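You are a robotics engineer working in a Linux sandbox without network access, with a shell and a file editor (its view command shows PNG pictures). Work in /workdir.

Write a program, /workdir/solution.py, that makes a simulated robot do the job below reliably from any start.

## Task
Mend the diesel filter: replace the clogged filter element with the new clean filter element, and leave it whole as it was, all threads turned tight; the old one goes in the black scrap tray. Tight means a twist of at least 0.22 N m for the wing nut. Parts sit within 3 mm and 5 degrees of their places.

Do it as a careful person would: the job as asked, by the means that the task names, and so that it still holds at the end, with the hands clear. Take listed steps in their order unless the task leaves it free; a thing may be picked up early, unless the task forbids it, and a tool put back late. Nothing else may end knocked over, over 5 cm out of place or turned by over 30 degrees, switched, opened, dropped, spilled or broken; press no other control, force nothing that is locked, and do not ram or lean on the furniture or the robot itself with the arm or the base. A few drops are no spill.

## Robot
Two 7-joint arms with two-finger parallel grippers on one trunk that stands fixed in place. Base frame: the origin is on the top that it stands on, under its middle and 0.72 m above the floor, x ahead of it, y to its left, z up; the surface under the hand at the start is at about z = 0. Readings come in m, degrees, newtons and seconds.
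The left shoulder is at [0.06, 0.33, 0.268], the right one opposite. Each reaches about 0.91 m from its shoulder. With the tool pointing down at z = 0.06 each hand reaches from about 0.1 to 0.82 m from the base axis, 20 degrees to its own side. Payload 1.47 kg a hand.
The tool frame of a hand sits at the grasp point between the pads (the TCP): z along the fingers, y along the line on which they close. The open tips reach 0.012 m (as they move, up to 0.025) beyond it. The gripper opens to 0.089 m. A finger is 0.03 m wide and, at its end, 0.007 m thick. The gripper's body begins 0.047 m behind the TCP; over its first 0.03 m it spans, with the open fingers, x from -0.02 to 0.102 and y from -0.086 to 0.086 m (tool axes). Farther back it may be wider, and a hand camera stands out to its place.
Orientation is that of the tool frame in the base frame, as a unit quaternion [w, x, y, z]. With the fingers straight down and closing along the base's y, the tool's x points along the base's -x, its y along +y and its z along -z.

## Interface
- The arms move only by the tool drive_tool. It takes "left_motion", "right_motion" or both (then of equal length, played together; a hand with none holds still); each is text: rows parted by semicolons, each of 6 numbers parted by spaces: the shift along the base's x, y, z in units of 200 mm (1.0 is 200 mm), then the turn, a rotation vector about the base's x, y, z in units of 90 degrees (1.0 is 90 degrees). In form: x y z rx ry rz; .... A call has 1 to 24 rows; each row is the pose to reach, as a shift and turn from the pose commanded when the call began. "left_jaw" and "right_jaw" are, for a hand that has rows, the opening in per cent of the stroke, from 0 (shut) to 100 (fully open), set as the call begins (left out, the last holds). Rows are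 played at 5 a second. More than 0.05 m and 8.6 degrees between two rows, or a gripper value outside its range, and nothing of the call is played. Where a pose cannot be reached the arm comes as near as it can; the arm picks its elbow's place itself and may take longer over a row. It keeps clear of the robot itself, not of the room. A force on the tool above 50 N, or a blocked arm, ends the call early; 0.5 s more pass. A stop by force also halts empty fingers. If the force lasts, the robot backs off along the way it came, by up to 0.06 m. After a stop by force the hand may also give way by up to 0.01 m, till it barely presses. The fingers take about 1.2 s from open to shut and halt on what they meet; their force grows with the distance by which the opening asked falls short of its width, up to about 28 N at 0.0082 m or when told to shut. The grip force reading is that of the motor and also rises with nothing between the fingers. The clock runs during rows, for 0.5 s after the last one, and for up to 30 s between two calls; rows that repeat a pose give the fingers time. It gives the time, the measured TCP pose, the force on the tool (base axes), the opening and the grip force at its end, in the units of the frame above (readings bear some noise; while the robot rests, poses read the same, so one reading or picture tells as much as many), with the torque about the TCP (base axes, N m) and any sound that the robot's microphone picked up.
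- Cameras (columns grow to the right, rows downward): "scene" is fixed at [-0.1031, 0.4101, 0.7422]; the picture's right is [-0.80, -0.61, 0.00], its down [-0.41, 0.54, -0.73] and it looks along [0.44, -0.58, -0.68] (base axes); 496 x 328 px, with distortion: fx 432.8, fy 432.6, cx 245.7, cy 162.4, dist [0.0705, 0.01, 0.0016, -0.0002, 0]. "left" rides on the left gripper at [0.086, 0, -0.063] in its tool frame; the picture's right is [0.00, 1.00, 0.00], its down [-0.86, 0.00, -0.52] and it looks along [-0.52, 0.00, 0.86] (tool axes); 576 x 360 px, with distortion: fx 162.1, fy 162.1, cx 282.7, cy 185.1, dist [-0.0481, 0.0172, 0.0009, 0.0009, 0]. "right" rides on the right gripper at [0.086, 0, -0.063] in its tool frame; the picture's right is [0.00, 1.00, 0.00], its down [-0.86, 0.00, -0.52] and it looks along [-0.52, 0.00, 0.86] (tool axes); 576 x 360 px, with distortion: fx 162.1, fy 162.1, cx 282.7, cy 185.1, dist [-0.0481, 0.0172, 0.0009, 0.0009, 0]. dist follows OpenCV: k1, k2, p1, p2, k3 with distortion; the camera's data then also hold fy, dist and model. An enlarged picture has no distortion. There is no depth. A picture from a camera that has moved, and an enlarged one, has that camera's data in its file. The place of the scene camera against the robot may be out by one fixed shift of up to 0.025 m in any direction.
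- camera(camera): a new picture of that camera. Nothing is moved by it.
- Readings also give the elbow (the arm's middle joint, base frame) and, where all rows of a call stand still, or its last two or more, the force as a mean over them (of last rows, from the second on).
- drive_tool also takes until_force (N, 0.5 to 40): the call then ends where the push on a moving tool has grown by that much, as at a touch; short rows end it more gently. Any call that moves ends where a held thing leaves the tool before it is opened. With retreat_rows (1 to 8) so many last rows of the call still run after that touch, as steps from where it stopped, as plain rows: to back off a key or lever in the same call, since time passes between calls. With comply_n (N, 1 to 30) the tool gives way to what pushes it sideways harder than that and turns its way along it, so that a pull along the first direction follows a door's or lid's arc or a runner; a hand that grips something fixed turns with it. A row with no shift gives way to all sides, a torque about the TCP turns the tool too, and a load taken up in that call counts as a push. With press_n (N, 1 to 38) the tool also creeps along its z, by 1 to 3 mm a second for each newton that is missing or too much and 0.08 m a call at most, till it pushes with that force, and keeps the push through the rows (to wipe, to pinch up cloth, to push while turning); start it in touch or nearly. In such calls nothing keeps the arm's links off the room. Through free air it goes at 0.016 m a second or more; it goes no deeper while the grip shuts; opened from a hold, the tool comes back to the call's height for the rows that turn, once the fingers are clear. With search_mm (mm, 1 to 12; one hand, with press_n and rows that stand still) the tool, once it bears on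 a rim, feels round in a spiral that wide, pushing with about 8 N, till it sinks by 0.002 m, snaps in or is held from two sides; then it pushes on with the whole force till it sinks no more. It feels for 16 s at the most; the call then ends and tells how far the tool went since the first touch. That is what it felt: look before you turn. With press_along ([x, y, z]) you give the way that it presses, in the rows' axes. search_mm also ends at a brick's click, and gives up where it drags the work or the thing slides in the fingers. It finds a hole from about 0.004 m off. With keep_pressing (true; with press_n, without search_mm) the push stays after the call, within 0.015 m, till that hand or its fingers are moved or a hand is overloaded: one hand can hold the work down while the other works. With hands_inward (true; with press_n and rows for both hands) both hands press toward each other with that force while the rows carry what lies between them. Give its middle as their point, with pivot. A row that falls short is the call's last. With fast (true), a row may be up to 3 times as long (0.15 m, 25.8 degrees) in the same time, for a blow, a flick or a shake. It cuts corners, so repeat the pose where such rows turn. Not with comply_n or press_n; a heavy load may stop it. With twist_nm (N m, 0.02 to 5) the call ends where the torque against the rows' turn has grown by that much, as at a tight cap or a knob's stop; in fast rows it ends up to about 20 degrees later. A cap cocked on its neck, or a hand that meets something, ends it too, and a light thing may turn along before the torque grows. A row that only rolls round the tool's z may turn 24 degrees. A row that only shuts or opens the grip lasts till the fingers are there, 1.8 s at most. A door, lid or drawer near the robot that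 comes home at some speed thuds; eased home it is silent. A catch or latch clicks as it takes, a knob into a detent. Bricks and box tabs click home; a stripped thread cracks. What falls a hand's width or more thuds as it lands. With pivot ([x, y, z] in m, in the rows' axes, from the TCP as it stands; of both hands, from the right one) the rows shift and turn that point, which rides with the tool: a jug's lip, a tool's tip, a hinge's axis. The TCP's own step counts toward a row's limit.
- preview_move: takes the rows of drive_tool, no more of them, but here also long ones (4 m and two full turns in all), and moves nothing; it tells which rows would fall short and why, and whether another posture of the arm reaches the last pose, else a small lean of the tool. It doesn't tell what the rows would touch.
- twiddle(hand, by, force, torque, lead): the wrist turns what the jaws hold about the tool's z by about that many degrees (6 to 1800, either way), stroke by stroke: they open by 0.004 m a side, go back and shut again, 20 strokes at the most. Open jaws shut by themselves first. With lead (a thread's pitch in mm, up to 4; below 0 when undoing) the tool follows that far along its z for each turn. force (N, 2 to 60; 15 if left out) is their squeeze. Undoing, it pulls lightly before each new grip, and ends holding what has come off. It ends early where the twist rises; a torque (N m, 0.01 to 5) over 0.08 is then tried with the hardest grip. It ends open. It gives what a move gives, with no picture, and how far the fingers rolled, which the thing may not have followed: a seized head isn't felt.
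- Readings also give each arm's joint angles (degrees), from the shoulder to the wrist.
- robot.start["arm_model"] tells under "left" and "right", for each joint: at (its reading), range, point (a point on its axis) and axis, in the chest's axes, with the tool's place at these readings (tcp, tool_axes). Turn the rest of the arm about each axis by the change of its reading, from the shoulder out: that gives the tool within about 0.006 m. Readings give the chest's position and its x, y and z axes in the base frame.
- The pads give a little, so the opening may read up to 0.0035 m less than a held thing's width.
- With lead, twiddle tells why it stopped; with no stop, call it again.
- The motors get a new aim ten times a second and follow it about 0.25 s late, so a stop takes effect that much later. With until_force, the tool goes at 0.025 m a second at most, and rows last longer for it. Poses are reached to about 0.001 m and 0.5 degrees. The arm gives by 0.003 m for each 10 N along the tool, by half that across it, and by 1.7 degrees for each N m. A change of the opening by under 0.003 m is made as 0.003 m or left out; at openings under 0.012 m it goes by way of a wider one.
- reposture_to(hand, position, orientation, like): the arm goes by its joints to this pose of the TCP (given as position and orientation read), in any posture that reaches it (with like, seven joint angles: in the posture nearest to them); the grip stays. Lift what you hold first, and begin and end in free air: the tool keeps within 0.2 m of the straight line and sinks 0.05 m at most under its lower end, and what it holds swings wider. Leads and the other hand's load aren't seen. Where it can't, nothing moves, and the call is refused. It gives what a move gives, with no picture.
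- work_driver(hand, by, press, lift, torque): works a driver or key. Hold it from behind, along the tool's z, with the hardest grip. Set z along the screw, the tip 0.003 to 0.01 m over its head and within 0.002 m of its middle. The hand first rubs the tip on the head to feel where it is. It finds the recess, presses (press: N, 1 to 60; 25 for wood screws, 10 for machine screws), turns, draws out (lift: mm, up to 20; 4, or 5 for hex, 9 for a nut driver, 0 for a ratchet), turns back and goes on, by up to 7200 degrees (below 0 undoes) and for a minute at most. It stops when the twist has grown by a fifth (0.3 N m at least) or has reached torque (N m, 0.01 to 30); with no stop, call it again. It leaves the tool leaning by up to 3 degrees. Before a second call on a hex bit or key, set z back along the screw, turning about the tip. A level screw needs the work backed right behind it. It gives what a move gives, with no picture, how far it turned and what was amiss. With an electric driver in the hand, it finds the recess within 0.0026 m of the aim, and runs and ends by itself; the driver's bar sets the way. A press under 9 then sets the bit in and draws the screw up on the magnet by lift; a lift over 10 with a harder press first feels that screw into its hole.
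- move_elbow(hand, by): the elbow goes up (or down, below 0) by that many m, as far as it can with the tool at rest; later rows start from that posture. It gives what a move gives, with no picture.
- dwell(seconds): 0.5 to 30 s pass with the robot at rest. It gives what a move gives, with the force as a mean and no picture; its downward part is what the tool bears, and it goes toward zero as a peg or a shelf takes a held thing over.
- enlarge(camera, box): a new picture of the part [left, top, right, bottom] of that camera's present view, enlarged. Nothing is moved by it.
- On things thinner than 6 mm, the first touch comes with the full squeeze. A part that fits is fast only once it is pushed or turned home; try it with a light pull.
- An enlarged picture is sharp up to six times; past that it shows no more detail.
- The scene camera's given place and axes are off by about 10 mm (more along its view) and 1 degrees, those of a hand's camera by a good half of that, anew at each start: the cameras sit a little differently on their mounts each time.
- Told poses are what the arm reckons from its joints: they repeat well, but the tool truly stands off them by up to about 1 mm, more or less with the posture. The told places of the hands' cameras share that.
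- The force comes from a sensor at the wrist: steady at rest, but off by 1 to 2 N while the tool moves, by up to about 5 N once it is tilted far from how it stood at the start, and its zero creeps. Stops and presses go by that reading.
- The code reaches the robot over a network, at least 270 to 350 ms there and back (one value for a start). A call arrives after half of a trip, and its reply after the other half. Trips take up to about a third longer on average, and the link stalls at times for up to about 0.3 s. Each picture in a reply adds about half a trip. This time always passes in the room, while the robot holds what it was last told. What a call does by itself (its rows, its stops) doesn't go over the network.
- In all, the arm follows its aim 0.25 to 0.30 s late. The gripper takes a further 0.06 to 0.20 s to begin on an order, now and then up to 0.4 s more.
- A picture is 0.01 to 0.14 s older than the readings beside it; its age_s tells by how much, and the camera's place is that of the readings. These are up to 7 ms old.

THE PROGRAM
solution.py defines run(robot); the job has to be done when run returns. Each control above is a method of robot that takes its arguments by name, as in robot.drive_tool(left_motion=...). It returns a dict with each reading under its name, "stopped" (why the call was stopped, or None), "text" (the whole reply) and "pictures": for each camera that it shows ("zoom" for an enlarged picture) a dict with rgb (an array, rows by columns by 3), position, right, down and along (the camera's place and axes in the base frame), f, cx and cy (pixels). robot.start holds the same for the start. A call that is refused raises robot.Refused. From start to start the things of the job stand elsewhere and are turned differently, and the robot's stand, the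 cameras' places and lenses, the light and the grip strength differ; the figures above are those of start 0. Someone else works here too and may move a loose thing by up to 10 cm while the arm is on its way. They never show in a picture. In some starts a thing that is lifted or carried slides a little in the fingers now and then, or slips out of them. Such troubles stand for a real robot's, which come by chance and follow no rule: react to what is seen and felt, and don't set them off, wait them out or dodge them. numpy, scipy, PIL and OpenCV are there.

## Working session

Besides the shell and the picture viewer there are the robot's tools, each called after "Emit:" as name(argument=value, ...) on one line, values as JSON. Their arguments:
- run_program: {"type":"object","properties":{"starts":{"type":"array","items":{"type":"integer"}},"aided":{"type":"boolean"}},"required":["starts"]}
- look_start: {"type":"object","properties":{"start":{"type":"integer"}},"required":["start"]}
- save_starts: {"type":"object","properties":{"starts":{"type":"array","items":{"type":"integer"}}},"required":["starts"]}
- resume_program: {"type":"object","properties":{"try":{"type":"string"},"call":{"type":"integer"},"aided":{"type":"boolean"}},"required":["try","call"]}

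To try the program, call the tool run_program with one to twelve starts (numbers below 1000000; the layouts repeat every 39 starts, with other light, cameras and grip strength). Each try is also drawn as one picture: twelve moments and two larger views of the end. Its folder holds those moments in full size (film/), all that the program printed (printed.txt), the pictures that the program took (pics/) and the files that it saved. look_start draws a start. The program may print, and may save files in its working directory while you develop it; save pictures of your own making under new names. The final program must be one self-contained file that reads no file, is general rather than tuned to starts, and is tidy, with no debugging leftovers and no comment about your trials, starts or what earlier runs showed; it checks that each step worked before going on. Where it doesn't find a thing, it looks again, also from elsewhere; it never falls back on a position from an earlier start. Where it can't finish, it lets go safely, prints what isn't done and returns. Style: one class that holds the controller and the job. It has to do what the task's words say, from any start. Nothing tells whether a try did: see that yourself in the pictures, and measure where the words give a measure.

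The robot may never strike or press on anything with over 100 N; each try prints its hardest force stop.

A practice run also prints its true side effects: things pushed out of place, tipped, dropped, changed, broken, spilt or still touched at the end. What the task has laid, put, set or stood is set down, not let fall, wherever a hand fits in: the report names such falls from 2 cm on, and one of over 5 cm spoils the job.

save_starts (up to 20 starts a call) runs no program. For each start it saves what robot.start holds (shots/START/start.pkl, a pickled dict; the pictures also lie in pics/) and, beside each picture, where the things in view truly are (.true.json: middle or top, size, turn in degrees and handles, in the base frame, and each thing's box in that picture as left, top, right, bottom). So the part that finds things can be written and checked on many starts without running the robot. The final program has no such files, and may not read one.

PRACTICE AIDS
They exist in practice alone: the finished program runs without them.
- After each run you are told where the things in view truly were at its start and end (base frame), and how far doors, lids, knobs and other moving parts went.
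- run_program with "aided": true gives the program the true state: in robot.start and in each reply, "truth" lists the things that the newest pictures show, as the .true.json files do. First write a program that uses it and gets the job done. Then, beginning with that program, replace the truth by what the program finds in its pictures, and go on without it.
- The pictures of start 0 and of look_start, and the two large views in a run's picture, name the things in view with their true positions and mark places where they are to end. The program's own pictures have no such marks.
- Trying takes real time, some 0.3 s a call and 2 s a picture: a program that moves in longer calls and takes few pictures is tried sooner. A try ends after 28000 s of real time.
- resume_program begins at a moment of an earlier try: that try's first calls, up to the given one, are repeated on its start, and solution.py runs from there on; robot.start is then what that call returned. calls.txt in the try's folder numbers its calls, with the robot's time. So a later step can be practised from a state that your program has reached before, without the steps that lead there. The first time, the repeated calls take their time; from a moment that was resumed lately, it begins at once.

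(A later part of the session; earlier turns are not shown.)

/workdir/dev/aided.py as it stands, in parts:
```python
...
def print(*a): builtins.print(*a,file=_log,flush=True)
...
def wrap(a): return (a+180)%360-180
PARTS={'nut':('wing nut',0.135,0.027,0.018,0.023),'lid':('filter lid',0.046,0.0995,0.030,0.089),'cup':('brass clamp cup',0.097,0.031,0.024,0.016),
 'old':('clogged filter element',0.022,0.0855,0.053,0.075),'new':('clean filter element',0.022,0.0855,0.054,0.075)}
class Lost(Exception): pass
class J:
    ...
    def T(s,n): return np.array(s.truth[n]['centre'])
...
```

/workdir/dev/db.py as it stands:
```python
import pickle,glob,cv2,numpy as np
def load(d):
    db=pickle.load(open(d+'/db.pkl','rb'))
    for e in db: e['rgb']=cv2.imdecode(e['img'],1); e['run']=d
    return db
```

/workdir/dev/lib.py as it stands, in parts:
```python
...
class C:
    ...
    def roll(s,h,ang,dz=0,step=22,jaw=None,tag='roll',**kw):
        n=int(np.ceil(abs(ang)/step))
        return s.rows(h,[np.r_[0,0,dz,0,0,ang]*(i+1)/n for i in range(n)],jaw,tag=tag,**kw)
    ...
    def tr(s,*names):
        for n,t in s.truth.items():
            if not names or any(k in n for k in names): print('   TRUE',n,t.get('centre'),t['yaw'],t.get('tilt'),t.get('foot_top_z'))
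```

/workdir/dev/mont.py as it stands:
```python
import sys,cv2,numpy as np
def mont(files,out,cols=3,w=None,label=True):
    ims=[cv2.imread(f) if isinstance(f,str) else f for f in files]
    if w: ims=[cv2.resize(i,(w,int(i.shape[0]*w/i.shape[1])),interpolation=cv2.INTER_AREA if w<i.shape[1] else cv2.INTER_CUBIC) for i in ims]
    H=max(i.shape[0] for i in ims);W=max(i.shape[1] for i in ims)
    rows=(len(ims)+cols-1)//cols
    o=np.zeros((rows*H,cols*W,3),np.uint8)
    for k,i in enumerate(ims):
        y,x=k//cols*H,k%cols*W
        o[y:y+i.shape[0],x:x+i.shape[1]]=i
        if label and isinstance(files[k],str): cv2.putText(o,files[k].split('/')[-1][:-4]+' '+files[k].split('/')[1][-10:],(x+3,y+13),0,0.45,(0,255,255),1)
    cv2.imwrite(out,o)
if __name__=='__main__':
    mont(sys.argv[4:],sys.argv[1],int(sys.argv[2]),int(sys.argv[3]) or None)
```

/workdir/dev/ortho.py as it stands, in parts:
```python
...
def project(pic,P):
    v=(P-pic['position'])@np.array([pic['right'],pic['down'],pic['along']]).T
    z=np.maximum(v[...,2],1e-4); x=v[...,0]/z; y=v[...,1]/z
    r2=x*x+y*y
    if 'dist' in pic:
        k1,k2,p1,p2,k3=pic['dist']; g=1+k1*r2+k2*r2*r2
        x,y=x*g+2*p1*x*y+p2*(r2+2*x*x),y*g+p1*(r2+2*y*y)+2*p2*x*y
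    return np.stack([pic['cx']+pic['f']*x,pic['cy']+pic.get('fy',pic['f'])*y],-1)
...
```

View /workdir/dev/m.png

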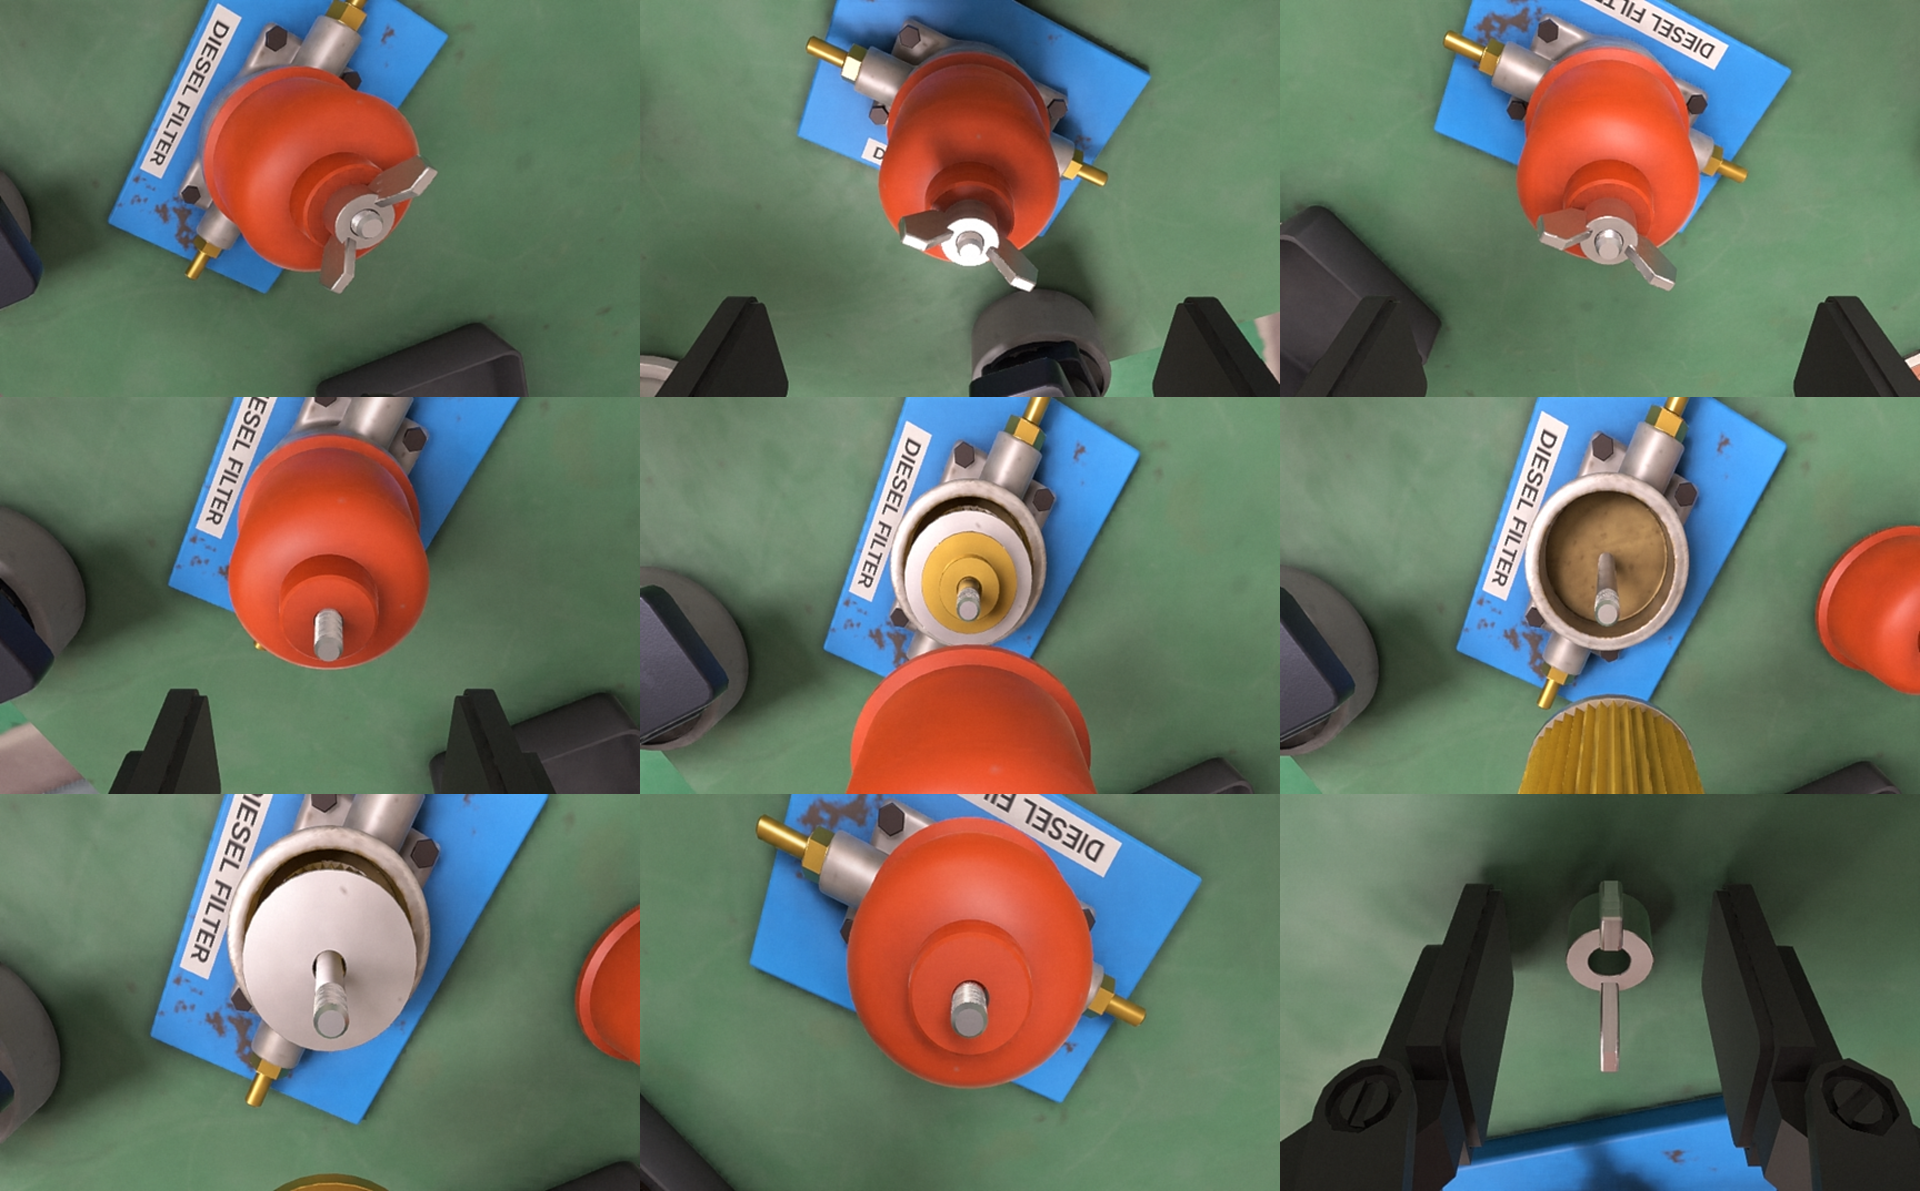

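```bash
mkdir -p /workdir/src && cd /workdir && cat > dev/v.py <<'E'
from types import SimpleNamespace
import cv2
import numpy as np
from scipy.optimize import least_squares
from scipy.spatial import ConvexHull
from scipy.spatial.transform import Rotation

UP = np.array([0.0, 0.0, 1.0])
CELL = 0.00025

def unit(v):
    return v / (np.linalg.norm(v, axis=-1, keepdims=True) + 1e-12)

def turn(axis, degrees):
    return Rotation.from_rotvec(np.radians(degrees) * np.asarray(axis, float)).as_matrix()

def make_body(profiles=(), blocks=(), step=0.002):
    """A body of turned profiles (r, z, counter-clockwise) and convex blocks; all given in mm."""
    edges, walls, planes, lumps = [], [], [], []
    section = np.zeros((680, 200), np.uint8)
    for profile in profiles:
        line = np.array(profile, float) / 1000
        cv2.fillPoly(section, [np.rint(line / CELL).astype(np.int32)], 1)
        along = unit(np.roll(line, -1, 0) - line)
        normals = np.c_[along[:, 1], -along[:, 0]]
        for i, (r, z) in enumerate(line):
            angle = np.linspace(0, 2 * np.pi, 24 + int(r / step * 3), endpoint=False)
            out = np.c_[np.cos(angle), np.sin(angle), 0 * angle]
            if r > 0:
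                faces = [out * n[0] + UP * n[1] for n in normals[[i - 1, i]]]
                edges.append(np.stack([out * r + UP * z, np.cross(UP, out), *faces], 1))
            end = line[(i + 1) % len(line)]
            count = int(np.linalg.norm(end - line[i]) / step) + 1
            if r + end[0] > 0 and abs(normals[i, 0]) > 0.1:
                walls += [[*(line[i] + (end - line[i]) * (k + 0.5) / count), *normals[i]] for k in range(count)]
    for block in blocks:
        hull = ConvexHull(np.array(block, float) / 1000)
        planes.append(np.unique(hull.equations.round(6), axis=0))
        for face, others in enumerate(hull.neighbors):
            for k, other in enumerate(others):
                n1, n2 = hull.equations[[face, other], :3]
                if face < other and n1 @ n2 < 0.999:
                    a, b = hull.points[np.delete(hull.simplices[face], k)]
                    count = int(np.sqrt(np.linalg.norm(b - a) / step) * 3) + 1
                    edges.append([[a + (b - a) * (i + 0.5) / count, unit(b - a), n1, n2] for i in range(count)])
    return SimpleNamespace(edges=np.concatenate(edges), walls=np.reshape(walls, (-1, 4)), planes=planes,
                           section=cv2.erode(section, np.ones((3, 3), np.uint8)))

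def outline(view, body, place, axes):
    """The body's edges that the view sees: points and directions in the body's frame."""
    eye = (view.eye - place) @ axes
    points, tangents, n1, n2 = body.edges.transpose(1, 0, 2)
    front1, front2 = (np.sum((eye - points) * n, 1) > 0 for n in (n1, n2))
    keep = (front1 != front2) | (front1 & (np.sum(n1 * n2, 1) < 0.8))
    points, tangents = [points[keep]], [tangents[keep]]
    r, z, nr, nz = body.walls.T
    cosine = (nr * r - nz * (eye[2] - z)) / (nr * np.hypot(*eye[:2]) + 1e-12)
    for side in (-1, 1):
        keep = abs(cosine) < 1
        angle = np.arctan2(eye[1], eye[0]) + side * np.arccos(cosine[keep])
        out = np.c_[np.cos(angle), np.sin(angle), 0 * angle]
        points.append(out * r[keep, None] + UP * z[keep, None])
        tangents.append(UP * nr[keep, None] - out * nz[keep, None])
    points, tangents = np.concatenate(points), np.concatenate(tangents)
    rays = points[:, None] + unit(eye - points)[:, None] * np.geomspace(0.001, 0.14, 40)[:, None]
    rows = np.clip(rays[..., 2] / CELL + 0.5, 0, len(body.section) - 1).astype(int)
    columns = np.minimum(np.hypot(rays[..., 0], rays[..., 1]) / CELL + 0.5, body.section.shape[1] - 1).astype(int)
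    hidden = (body.section[rows, columns] > 0) & (rays[..., 2] > 0)
    for planes in body.planes:
        hidden |= (rays @ planes[:, :3].T + planes[:, 3]).max(-1) < -0.0002
    x, y, z = np.moveaxis((rays @ axes.T + place - view.tcp) @ view.tool, -1, 0)
    hidden |= (abs(x) < 0.017) & (z < 0.026) & (z > -0.06) & (abs(abs(y) - view.gap / 2 - 0.006) < 0.0068)
    pixels = project(view, points @ axes.T + place)
    keep = ~hidden.any(1) & ((pixels > 4) & (pixels < view.size - 5)).all(1)
    return points[keep], tangents[keep]

def make_view(picture, tcp, tool, gap, mount):
    view = SimpleNamespace(picture=picture, tcp=tcp, tool=tool, gap=gap, fields={})
    view.size = np.array(picture["rgb"].shape[1::-1])
    view.image = cv2.GaussianBlur(np.sqrt(picture["rgb"].astype(np.float32) / 255), (0, 0), 0.8)
    view.told = Rotation.from_matrix([picture[k] for k in ("right", "down", "along")]).as_matrix()
    return aim(view, mount)

def aim(view, mount):
    view.eye = np.array(view.picture["position"]) + mount[:3] @ view.told
    view.axes = Rotation.from_rotvec(mount[3:]).as_matrix() @ view.told
    return view

def project(view, points):
    seen = (points - view.eye) @ view.axes.T
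    x, y = np.moveaxis(seen[..., :2] / np.maximum(seen[..., 2:], 1e-3), -1, 0)
    picture = view.picture
    if picture.get("dist") is not None:
        k1, k2, p1, p2, k3 = picture["dist"]
        r2 = np.minimum(x * x + y * y, 6.0)
        gain = 1 + r2 * (k1 + r2 * (k2 + r2 * k3))
        x, y = x * gain + 2 * p1 * x * y + p2 * (r2 + 2 * x * x), y * gain + p1 * (r2 + 2 * y * y) + 2 * p2 * x * y
    return np.stack([picture["cx"] + picture["f"] * x, picture["cy"] + picture.get("fy", picture["f"]) * y], -1)

def sample(image, pixels):
    pixels = np.clip(pixels, -10, 5000).astype(np.float32)
    return cv2.remap(image, pixels[..., 0], pixels[..., 1], cv2.INTER_LINEAR)

def edge_field(view, blur):
    """Per pixel, the direction of the colour edge as a double-angle vector of length up to 1."""
    if blur not in view.fields:
        gx, gy = (cv2.Sobel(view.image, -1, *order, scale=1 / 8) for order in ((1, 0), (0, 1)))
        xx, yy, xy = (gx * gx).sum(2), (gy * gy).sum(2), (gx * gy).sum(2)
        field = np.dstack([xx - yy, 2 * xy]) / (xx + yy + 0.02 ** 2)[..., None]
        view.fields[blur] = cv2.GaussianBlur(field, (0, 0), blur)
    return view.fields[blur]

def seen_edges(view, body, place, axes):
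    points, tangents = outline(view, body, place, axes)
    world = points @ axes.T + place
    pixels = project(view, world)
    along = unit(project(view, world + 1e-4 * tangents @ axes.T) - pixels)
    return points, pixels, along[:, ::-1] * [-1, 1]

def agreement(view, body, place, axes, shifts=((0, 0, 0),), blur=0.7):
    """How well the picture's edges bear the body out (0 to 1), for each shift of its place."""
    points, _, normals = seen_edges(view, body, place, axes)
    if len(points) < 15:
        return np.zeros(len(shifts))
    thin = slice(None, None, 1 + len(points) // 250)
    nx, ny = normals[thin].T
    field = sample(edge_field(view, blur), project(view, (points[thin] @ axes.T + place) + np.array(shifts)[:, None]))
    return np.mean(field[..., 0] * (nx * nx - ny * ny) + field[..., 1] * 2 * nx * ny, 1)

def match_edges(view, body, place, axes, reach):
    points, pixels, normals = seen_edges(view, body, place, axes)
    if len(points) == 0:
        return points, pixels, normals, np.zeros(0)
    steps = np.arange(-reach - 1, reach + 1.01, 0.5)
    lines = pixels[:, None] + steps[:, None] * normals[:, None]
    colours = sum(sample(view.image, lines + k * normals[:, None, ::-1] * [-1, 1]) for k in (-1, 0, 1)) / 3
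    slope = np.linalg.norm(colours[:, 2:] - colours[:, :-2], axis=2)
    before, here, after = slope[:, :-2], slope[:, 1:-1], slope[:, 2:]
    merit = np.minimum(here, 0.06) * (here >= before) * (here > after) * np.exp(-(steps[2:-2] / reach) ** 2)
    best = np.arange(len(points)), merit.argmax(1)
    bend = np.maximum(2 * here[best] - before[best] - after[best], 1e-6)
    offset = steps[2:-2][best[1]] + np.clip(0.25 * (after[best] - before[best]) / bend, -0.25, 0.25)
    weight = np.clip((here[best] - 0.008) / 0.03, 0, 1) * (merit[best] > 0)
    return points, pixels + offset[:, None] * normals, normals, weight

def misfit(view, matches, place, axes):
    points, pixels, normals, weight = matches
    return np.sum((project(view, points @ axes.T + place) - pixels) * normals, 1) * weight

def refine(views, body, place, axes, slack, reaches=(5, 3, 2, 2)):
    """Fit the pose to the edges; slack says how far it may give: x, y, z in m, turns about them in rad."""
    slack = np.array(slack, float)
    free = np.flatnonzero(slack)
    def moved(x):
        change = np.zeros(6)
        change[free] = x * slack[free]
        return place + change[:3], Rotation.from_rotvec(change[3:]).as_matrix() @ axes
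    x = np.zeros(len(free))
    for reach in reaches:
        matches = [match_edges(view, body, *moved(x), reach) for view in views]
        x = least_squares(lambda x: np.concatenate([misfit(v, m, *moved(x)) for v, m in zip(views, matches)] + [x]),
                          x, loss="cauchy", f_scale=reach / 3, max_nfev=12).x
    return (*moved(x), np.mean([agreement(view, body, *moved(x))[0] for view in views]))

def grid(reach, step, lifts=(0,)):
    line = np.arange(-round(reach / step), round(reach / step) + 1) * step
    return np.array([(x, y, z) for x in line for y in line for z in lifts])

def locate(view, body, place, poses, reach, slack, lifts=(0,)):
    """Search round a place, in each of the given orientations, then refine the best finds."""
    pixel = np.linalg.norm(place - view.eye) / view.picture["f"]
    step = max(2 * pixel, reach / 16)
    shifts = grid(reach, step, lifts)
    blur = round(max(1.5, 0.6 * step / pixel))
    finds = []
    for axes in poses:
        scores = agreement(view, body, place, axes, shifts, blur)
        finds.append((scores.max(), place + shifts[scores.argmax()], axes))
    finds.sort(key=lambda find: -find[0])
    return max((refine([view], body, p, axes, slack, (2 * blur + 2, 4, 3, 2)) for _, p, axes in finds[:3]), key=lambda fit: fit[2])
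E
cat > dev/shapes.py <<'E'
import numpy as np
from v import *
D=dict(lid_rim=37.5,lid_rimh=5,lid_r=33,lid_z1=60,lid_r2=30,lid_z2=69,lid_r3=22,lid_z3=75,boss=15,boss_z=76,lid_hole=5,
 hub=9,hub_h=12,nut_hole=4.2,wt=1.7,w1x=5,w2x=17,w2z=23,w3x=23,w3z=21,w4x=22,w4z=15,w5z=1,
 fl=20,fl_h=4,cup_r=12,cup_hole=5,el=27,el_hole=5.5,cap=2.5,rim_o=38,rim_i=31,rim_z=46,stud=4,tip=3,tipz=151,px=75,py=55,pz=8,pox=0,poy=0)
def box(x,y,z0,z1,ox=0,oy=0): return [(ox+a*x,oy+b*y,z) for a in(-1,1) for b in(-1,1) for z in(z0,z1)]
def shapes(D):
    d=SimpleNamespace(**D)
    lid=[(31,0),(d.lid_rim,0),(d.lid_rim,d.lid_rimh),(d.lid_r,d.lid_rimh),(d.lid_r,d.lid_z1),(d.lid_r2,d.lid_z2),(d.lid_r3,d.lid_z3),(d.boss,d.boss_z),(d.boss,89),(d.lid_hole,89),(d.lid_hole,68),(31,60)]
    hub=[(d.nut_hole,0),(d.hub,0),(d.hub,d.hub_h),(d.nut_hole,d.hub_h)]
    wing=[(d.w1x,d.hub_h),(d.w2x,d.w2z),(d.w3x,d.w3z),(d.w4x,d.w4z),(8.5,d.w5z)]
    wings=[[(s*x,y,z) for x,z in wing for y in(-d.wt,d.wt)] for s in(-1,1)]
    cup=[(d.cup_hole,0),(d.fl,0),(d.fl,d.fl_h),(d.cup_r,d.fl_h),(d.cup_r,16),(d.cup_hole,16)]
    el=[(d.el_hole,0),(d.el,0),(d.el,75),(d.el_hole,75)]
    bowl=[(0,8),(d.rim_o,8),(d.rim_o,d.rim_z),(d.rim_i,d.rim_z),(d.rim_i,22),(d.stud,22),(d.stud,d.tipz),(d.tip,152),(0,152)]
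    return dict(lid=([lid],[]),nut=([hub],wings),cup=([cup],[]),new=([el],[]),old=([el],[]),bowl=([bowl],[box(d.px,d.py,0,d.pz,d.pox,d.poy)]))
SEAT=dict(bowl=0,lid=46,nut=135,cup=97,new=22,old=22)
def stack(S,names):
    return make_body([np.add(p,[0,SEAT[n]]) for n in names for p in S[n][0]],[np.add(b,[0,0,SEAT[n]]) for n in names for b in S[n][1]])
def draw(view,body,place,axes,scale=1.5,col=(255,255,0),im=None):
    if im is None: im=cv2.resize(view.picture['rgb'][...,::-1].copy(),None,fx=scale,fy=scale,interpolation=cv2.INTER_CUBIC)
    for u in seen_edges(view,body,place,axes)[1]: cv2.circle(im,tuple(np.rint(((u+0.5)*scale-0.5)*8).astype(int)),6,col,-1,cv2.LINE_AA,3)
    return im
def view_of(e,mount=np.zeros(6)): return make_view(e,e['pose'][0],e['pose'][1],e['gap'],mount)
E
cat > dev/t1.py <<'E'
import sys,time; sys.path.insert(0,'dev')
from shapes import *
from db import load
from mont import mont
np.set_printoptions(precision=4,suppress=True)
S=shapes(D); body=stack(S,['bowl','lid','nut'])
db=load('runs/013_start3'); ims=[]
for e in db:
    if e['tag']!='stud:cal': continue
    v=view_of(e); t=e['truth']['filter bowl']; t0=time.time()
    p,R,sc=locate(v,body,np.r_[t['centre'][:2],0],[turn(UP,t['yaw'])],0.015,[.02,.02,.01,0.02,0.02,.1],(-0.005,0,0.005))
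    print(p,sc,time.time()-t0); ims.append(draw(v,body,p,R))
mont(ims,'dev/m.png',2)
E
python3 dev/t1.py
```

```text
[ 0.2015 -0.0243  0.0121] 0.559543667035883 0.16148853302001953
[ 0.2003 -0.0241  0.0073] 0.4566968163100369 0.15908479690551758
[ 0.2006 -0.0347  0.0057] 0.48816927675347543 0.16707992553710938
[ 0.1998 -0.0249  0.0047] 0.5175570917308476 0.1554889678955078
[ 0.1954 -0.0228  0.0046] 0.5083263024225538 0.15120768547058105
[ 0.1904 -0.0252  0.0056] 0.48994171631975947 0.15250086784362793
```

View /workdir/dev/m.png

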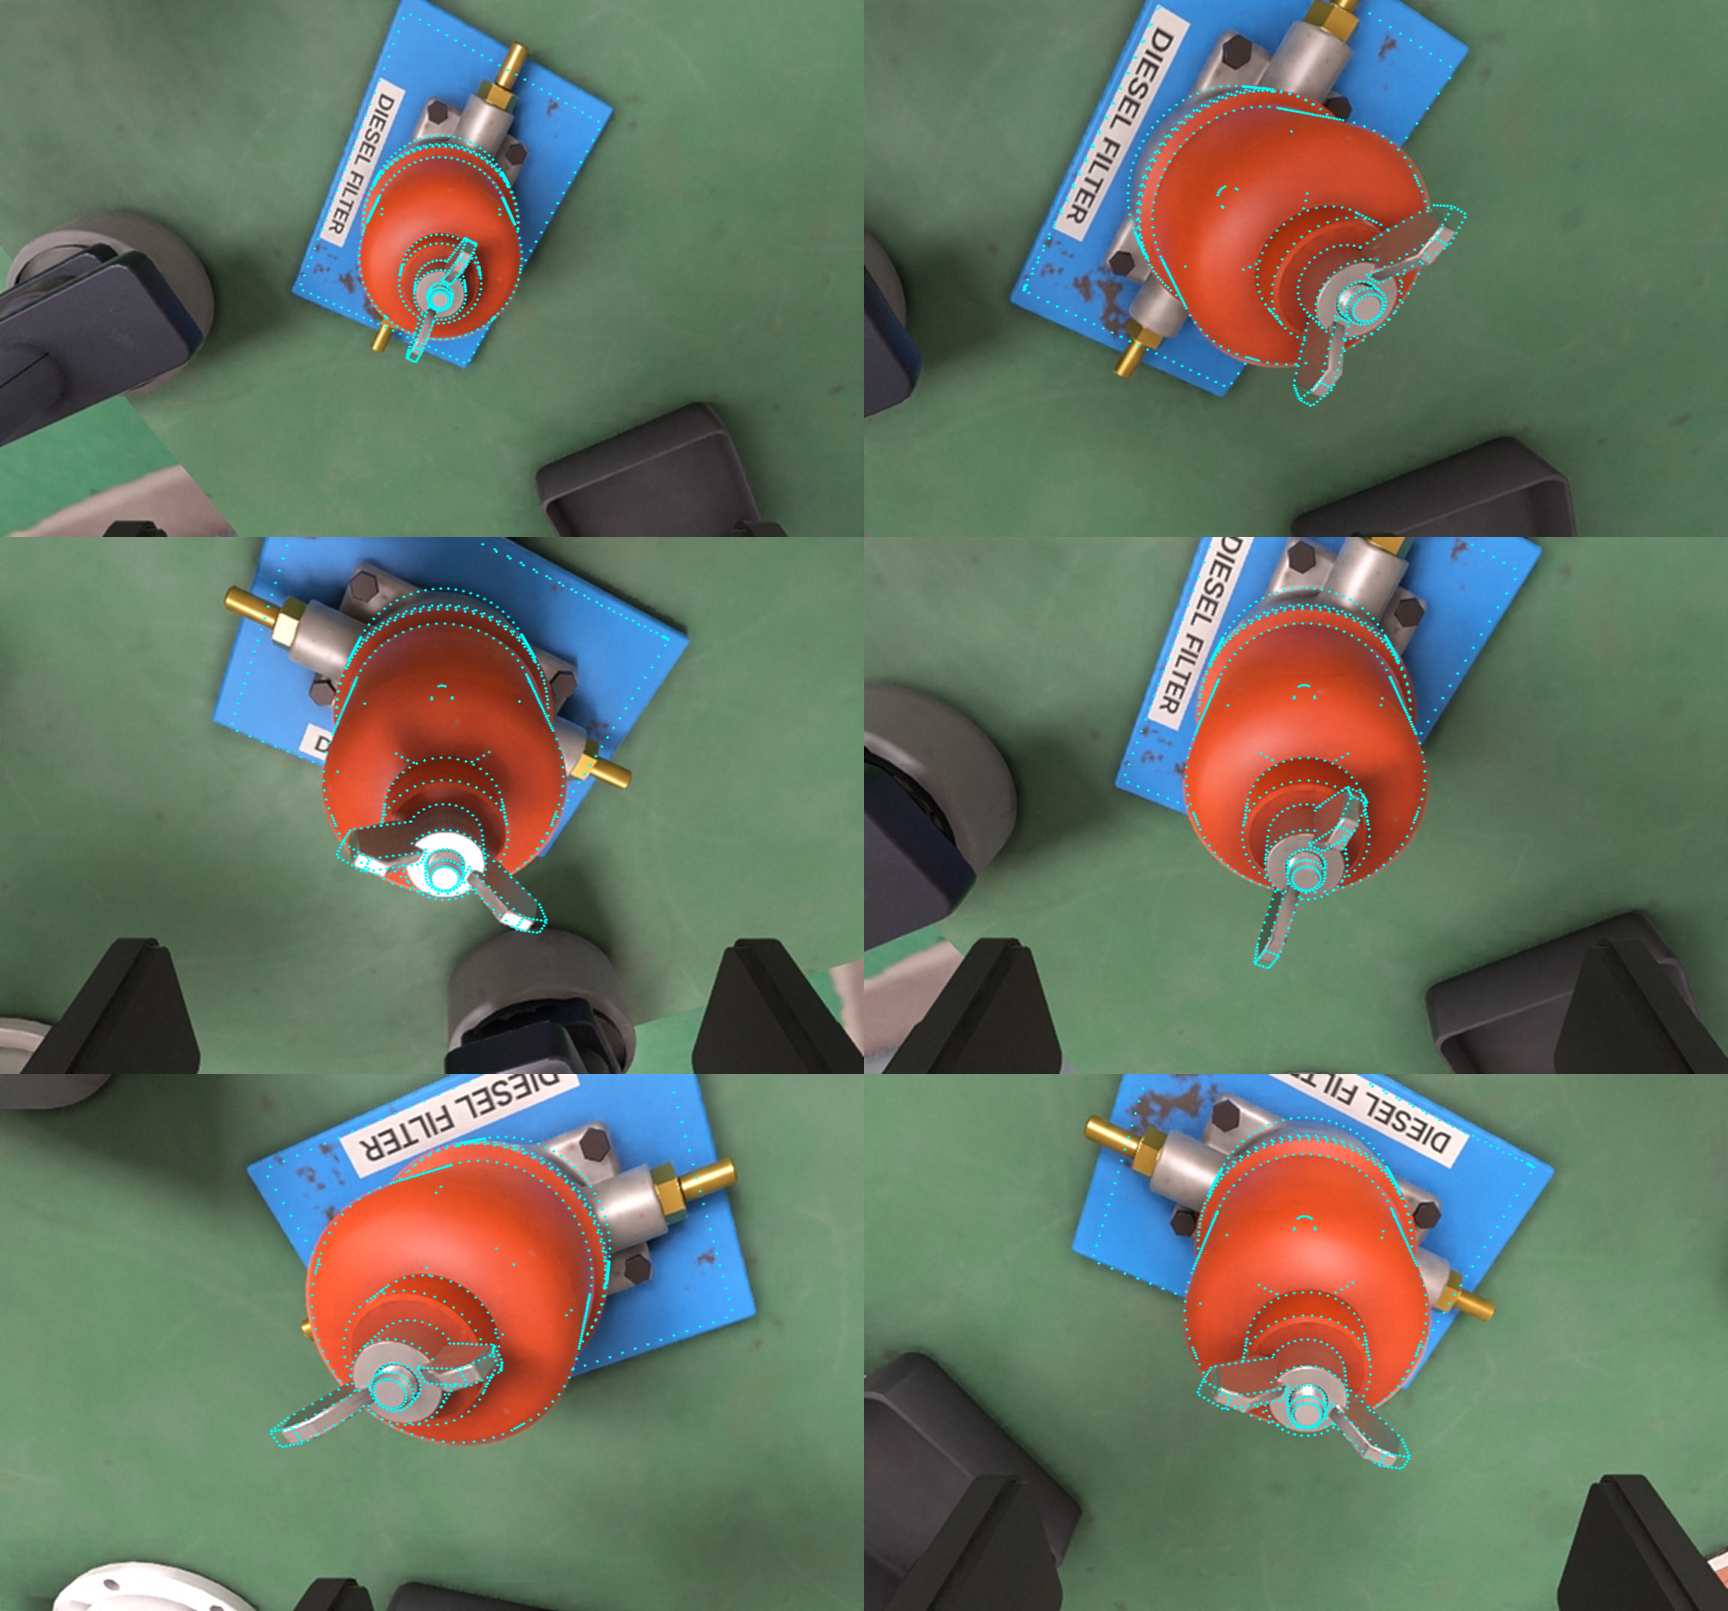

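```bash
cd /workdir && cat >> dev/v.py <<'E'

def calibrate(views, body, place, heading):
    """The camera's error on its mount and the body's pose, from several views of the standing body."""
    fits = [locate(view, body, place, [turn(UP, heading)], 0.018, (0.02, 0.02, 0.01, 0.02, 0.02, 0.1), (-0.006, 0, 0.006))[:2]
            for view in views]
    scale = np.array([0.005] * 3 + [0.01] * 3 + [0.02, 0.02, 10])
    def unpack(x):
        x = x * scale
        for view in views:
            aim(view, x[:6])
        return place + [x[6], x[7], 0], turn(UP, heading + x[8])
    def residuals(x):
        pose = unpack(x)
        return np.concatenate([misfit(view, match, *pose) for view, match in zip(views, matches)] + [x])
    x = np.zeros(9)
    for reach in (3, 4, 3, 2):
        matches = [match_edges(view, body, *fit, reach) for view, fit in zip(views, fits)]
        x = least_squares(residuals, x, loss="cauchy", f_scale=reach / 3, max_nfev=25).x
        fits = [unpack(x)] * len(views)
    return (x * scale)[:6], *fits[0], [agreement(view, body, *fits[0])[0] for view in views]
E
cat > dev/bundle.py <<'E'
import sys,time,json; sys.path.insert(0,'dev')
from shapes import *
from db import load
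from mont import mont
from scipy.spatial import cKDTree
import pickle
np.set_printoptions(precision=4,suppress=True,linewidth=200)
D.update(px=80,py=60,pz=6)
STK={'stud:cal':['bowl','lid','nut'],'stud:lid':['bowl','lid'],'stud:cup':['bowl','old','cup'],'stud:putnew':['bowl'],'stud:putcup':['bowl','new'],'stud:afternew':['bowl','new'],'stud:putnut':['bowl','lid']}
NM={'nut':'wing nut','lid':'filter lid','cup':'brass clamp cup','new':'clean filter element','old':'clogged filter element'}
GZ=dict(nut=.027,lid=.0995,cup=.031,new=.0855,old=.0855)
cache={}
def body_of(D,key):
    k=(tuple(D.values()),key)
    if k not in cache:
        S=shapes(D); cache[k]=stack(S,key) if isinstance(key,tuple) else make_body(*S[key])
    return cache[k]
obs=[]; mounts={}
for r in ('013_start1','013_start3','013_start4','013_start5','013_start7'):
    db=load('runs/'+r); t=db[5]['truth']['filter bowl']
    vs=[view_of(e) for e in db if e['tag']=='stud:cal']
    m,p,R,sc=calibrate(vs,body_of(D,('bowl','lid','nut')),np.r_[t['centre'][:2],0],t['yaw']); mounts[r]=m
    print(r,m,p,t['centre'],np.round(sc,2))
    for e in db:
        tag=e['tag']; kind,_,n=tag.partition(':')
        if tag in STK:
            v=view_of(e,m); key=tuple(STK[tag])
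            if tag=='stud:cal': obs.append(dict(v=v,key=key,p=p,R=R,run=r,grp=r+'cal',slack=[.01,.01,0,0,0,.05],tag=tag))
            else:
                q,Q,s=locate(v,body_of(D,key),p,[R],0.004,[.01,.01,0,0,0,.05]); obs.append(dict(v=v,key=key,p=q,R=Q,run=r,grp=len(obs),slack=[.001,.001,0,0,0,.01],tag=tag))
        elif kind in('table','between','put') and n!='old':
            v=view_of(e,m); t=e['truth'][NM[n]]; z=0 if kind!='put' else t['foot_top_z'][0]
            sl=[.005,.005,0.0005*(kind=='put'),0,0,.1*(n=='nut')]
            q,Q,s=locate(v,body_of(D,n),np.r_[t['centre'][:2],z],[turn(UP,t['yaw'])],0.003,sl); obs.append(dict(v=v,key=n,p=q,R=Q,run=r,grp=len(obs),slack=sl,tag=tag))
names=[k for k in D if k not in('cap','pox','poy')]
def resid(o,D,p,R):
    _,px,nr=seen_edges(o['v'],body_of(D,o['key']),p,R)
    f=lambda px,nr: np.c_[px,4*(nr[:,0]**2-nr[:,1]**2),8*nr[:,0]*nr[:,1]]
    d,i=cKDTree(f(px,nr)).query(f(o['m0'],o['m'][2]))
    n=nr[i]*np.sign(np.sum(nr[i]*o['m'][2],1))[:,None]
    return np.sum((px[i]-o['m'][1])*n,1)
for it,reach in enumerate((7,6,5,4,3,3,2,2)):
    runs=list(mounts); groups=list({o['grp']:0 for o in obs}); N=len(names)+6*len(runs)+6*len(groups)
    H=np.zeros((N,N)); g=np.zeros(N); sig=np.zeros(N); sig[:len(names)]=0.5; tot=[]
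    for o in obs:
        b=body_of(D,o['key']); o['m']=match_edges(o['v'],b,o['p'],o['R'],reach); o['m0']=seen_edges(o['v'],b,o['p'],o['R'])[1]
        r0=misfit(o['v'],(*o['m'][:3],1),o['p'],o['R']); w=o['m'][3]**2/(1+(r0/(reach/3))**2); J=np.zeros((len(r0),N)); rb=resid(o,D,o['p'],o['R'])
        for k,nm in enumerate(names):
            D2=dict(D); D2[nm]+=0.05
            S1,S2=shapes(D),shapes(D2)
            if all(str(S1[n])==str(S2[n]) for n in (o['key'] if isinstance(o['key'],tuple) else [o['key']])): continue
            j=(resid(o,D2,o['p'],o['R'])-rb)/0.05; j[abs(j)>12]=0; J[:,k]=j
        k0=len(names)+6*runs.index(o['run']); sig[k0:k0+6]=[.005]*3+[.01]*3
        for k in range(6):
            aim(o['v'],mounts[o['run']]+1e-5*np.eye(6)[k]); J[:,k0+k]=(misfit(o['v'],(*o['m'][:3],1),o['p'],o['R'])-r0)/1e-5
        aim(o['v'],mounts[o['run']]); k0=len(names)+6*len(runs)+6*groups.index(o['grp']); sig[k0:k0+6]=o['slack']
        for k in range(6):
            d=1e-5*np.eye(6)[k]; J[:,k0+k]=(misfit(o['v'],(*o['m'][:3],1),o['p']+d[:3],Rotation.from_rotvec(d[3:]).as_matrix()@o['R'])-r0)/1e-5
        H+=J.T@(J*w[:,None]); g+=J.T@(r0*w); tot.append(agreement(o['v'],b,o['p'],o['R'])[0])
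    dx=-sig*np.linalg.solve(H*sig*sig[:,None]+3*np.eye(N),g*sig)
    for k,nm in enumerate(names): D[nm]=round(D[nm]+1.3*dx[k],2)
    for i,r in enumerate(runs): mounts[r]=mounts[r]+dx[len(names)+6*i:][:6]
    for o in obs:
        d=dx[len(names)+6*len(runs)+6*groups.index(o['grp']):][:6]; o['p']=o['p']+d[:3]; o['R']=Rotation.from_rotvec(d[3:]).as_matrix()@o['R']; aim(o['v'],mounts[o['run']])
    cache.clear(); print(it,np.mean(tot))
print({k:float(v) for k,v in D.items()}); print(mounts)
ims=[draw(o['v'],body_of(D,o['key']),o['p'],o['R'],2.2) for o in obs if o['run']=='013_start3']
import os; os.makedirs('dev/o',exist_ok=True)
for i,im in enumerate(ims): cv2.imwrite(f'dev/o/{i}.png',im)
print([(i,o['tag']) for i,o in enumerate(o for o in obs if o['run']=='013_start3')])
E
time python3 dev/bundle.py
```

```text
013_start1 [ 0.0007  0.005   0.0012 -0.0115 -0.0005 -0.0119] [ 0.3319 -0.2499  0.    ] [0.332, -0.25, 0.076] [0.51 0.41 0.52 0.46 0.43 0.49]
013_start3 [-0.001   0.0058  0.0033  0.0011  0.0052 -0.001 ] [ 0.1957 -0.0301  0.    ] [0.196, -0.031, 0.076] [0.53 0.45 0.49 0.48 0.5  0.45]
013_start4 [ 0.0032  0.002  -0.0033  0.0078 -0.0154 -0.0082] [0.1625 0.0136 0.    ] [0.162, 0.014, 0.076] [0.5  0.45 0.45 0.5  0.48 0.4 ]
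013_start5 [-0.0028 -0.0008  0.0015 -0.0064  0.0018 -0.0037] [ 0.1965 -0.1396  0.    ] [0.196, -0.139, 0.076] [0.49 0.44 0.44 0.45 0.45 0.42]
013_start7 [-0.0009 -0.0002 -0.0109 -0.0099 -0.0102 -0.009 ] [ 0.2349 -0.167   0.    ] [0.236, -0.167, 0.076] [0.51 0.43 0.5  0.45 0.43 0.45]
0 0.5510593539967412
1 0.6003599854265055
2 0.6164936399283506
3 0.658122570697168
4 0.6627994942243839
5 0.6611256134172708
6 0.6616901152589386
7 0.6607555600735382
{'lid_rim': 39.04, 'lid_rimh': 10.39, 'lid_r': 34.45, 'lid_z1': 63.6, 'lid_r2': 30.58, 'lid_z2': 69.94, 'lid_r3': 20.8, 'lid_z3': 73.88, 'boss': 15.35, 'boss_z': 73.77, 'lid_hole': 4.37, 'hub': 8.97, 'hub_h': 11.88, 'nut_hole': 4.37, 'wt': 1.89, 'w1x': 4.15, 'w2x': 15.67, 'w2z': 23.13, 'w3x': 21.01, 'w3z': 22.55, 'w4x': 22.67, 'w4z': 14.44, 'w5z': 0.12, 'fl': 19.89, 'fl_h': 4.12, 'cup_r': 11.94, 'cup_hole': 4.8, 'el': 26.73, 'el_hole': 5.12, 'cap': 2.5, 'rim_o': 38.45, 'rim_i': 32.01, 'rim_z': 53.57, 'stud': 3.99, 'tip': 3.0, 'tipz': 150.47, 'px': 84.89, 'py': 59.91, 'pz': 7.02, 'pox': 0.0, 'poy': 0.0}
{'013_start1': array([ 0.001 ,  0.0044, -0.0003, -0.0081,  0.0014, -0.0135]), '013_start3': array([-0.0008,  0.006 ,  0.0029,  0.0002,  0.0071, -0.0021]), '013_start4': array([ 0.0033,  0.0026, -0.0037,  0.0041, -0.015 , -0.0089]), '013_start5': array([-0.0024, -0.0013,  0.0008, -0.0045,  0.0043, -0.0055]), '013_start7': array([-0.001 , -0.0007, -0.0121, -0.0067, -0.0099, -0.0083])}
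[(0, 'stud:cal'), (1, 'stud:cal'), (2, 'stud:cal'), (3, 'stud:cal'), (4, 'stud:cal'), (5, 'stud:cal'), (6, 'table:nut'), (7, 'stud:lid'), (8, 'table:lid'), (9, 'stud:cup'), (10, 'table:cup'), (11, 'table:new'), (12, 'between:new'), (13, 'stud:putnew'), (14, 'put:new'), (15, 'stud:afternew'), (16, 'table:cup'), (17, 'between:cup'), (18, 'stud:putcup'), (19, 'put:cup'), (20, 'table:lid'), (21, 'between:lid'), (22, 'put:lid'), (23, 'table:nut'), (24, 'between:nut'), (25, 'stud:putnut'), (26, 'put:nut')]
real	3m30.437s
user	4m35.834s
sys	0m1.238s
```

```bash
cd /workdir && python3 - <<'E'
import cv2,numpy as np
ims=[]
for i in (1,4,8,13,9,12,24,19,15):
    im=cv2.imread(f'dev/o/{i}.png'); 
    m=(im[...,0]>230)&(im[...,1]>230)&(im[...,2]<60); ys,xs=np.nonzero(m); cx,cy=int(np.median(xs)),int(np.median(ys))
    x0=np.clip(cx-310,0,im.shape[1]-620); y0=np.clip(cy-310,0,im.shape[0]-620); ims.append(im[y0:y0+620,x0:x0+620])
cv2.imwrite('dev/m.png',np.vstack([np.hstack(ims[k:k+3]) for k in(0,3,6)]))
E
```

```text
(no output)
```

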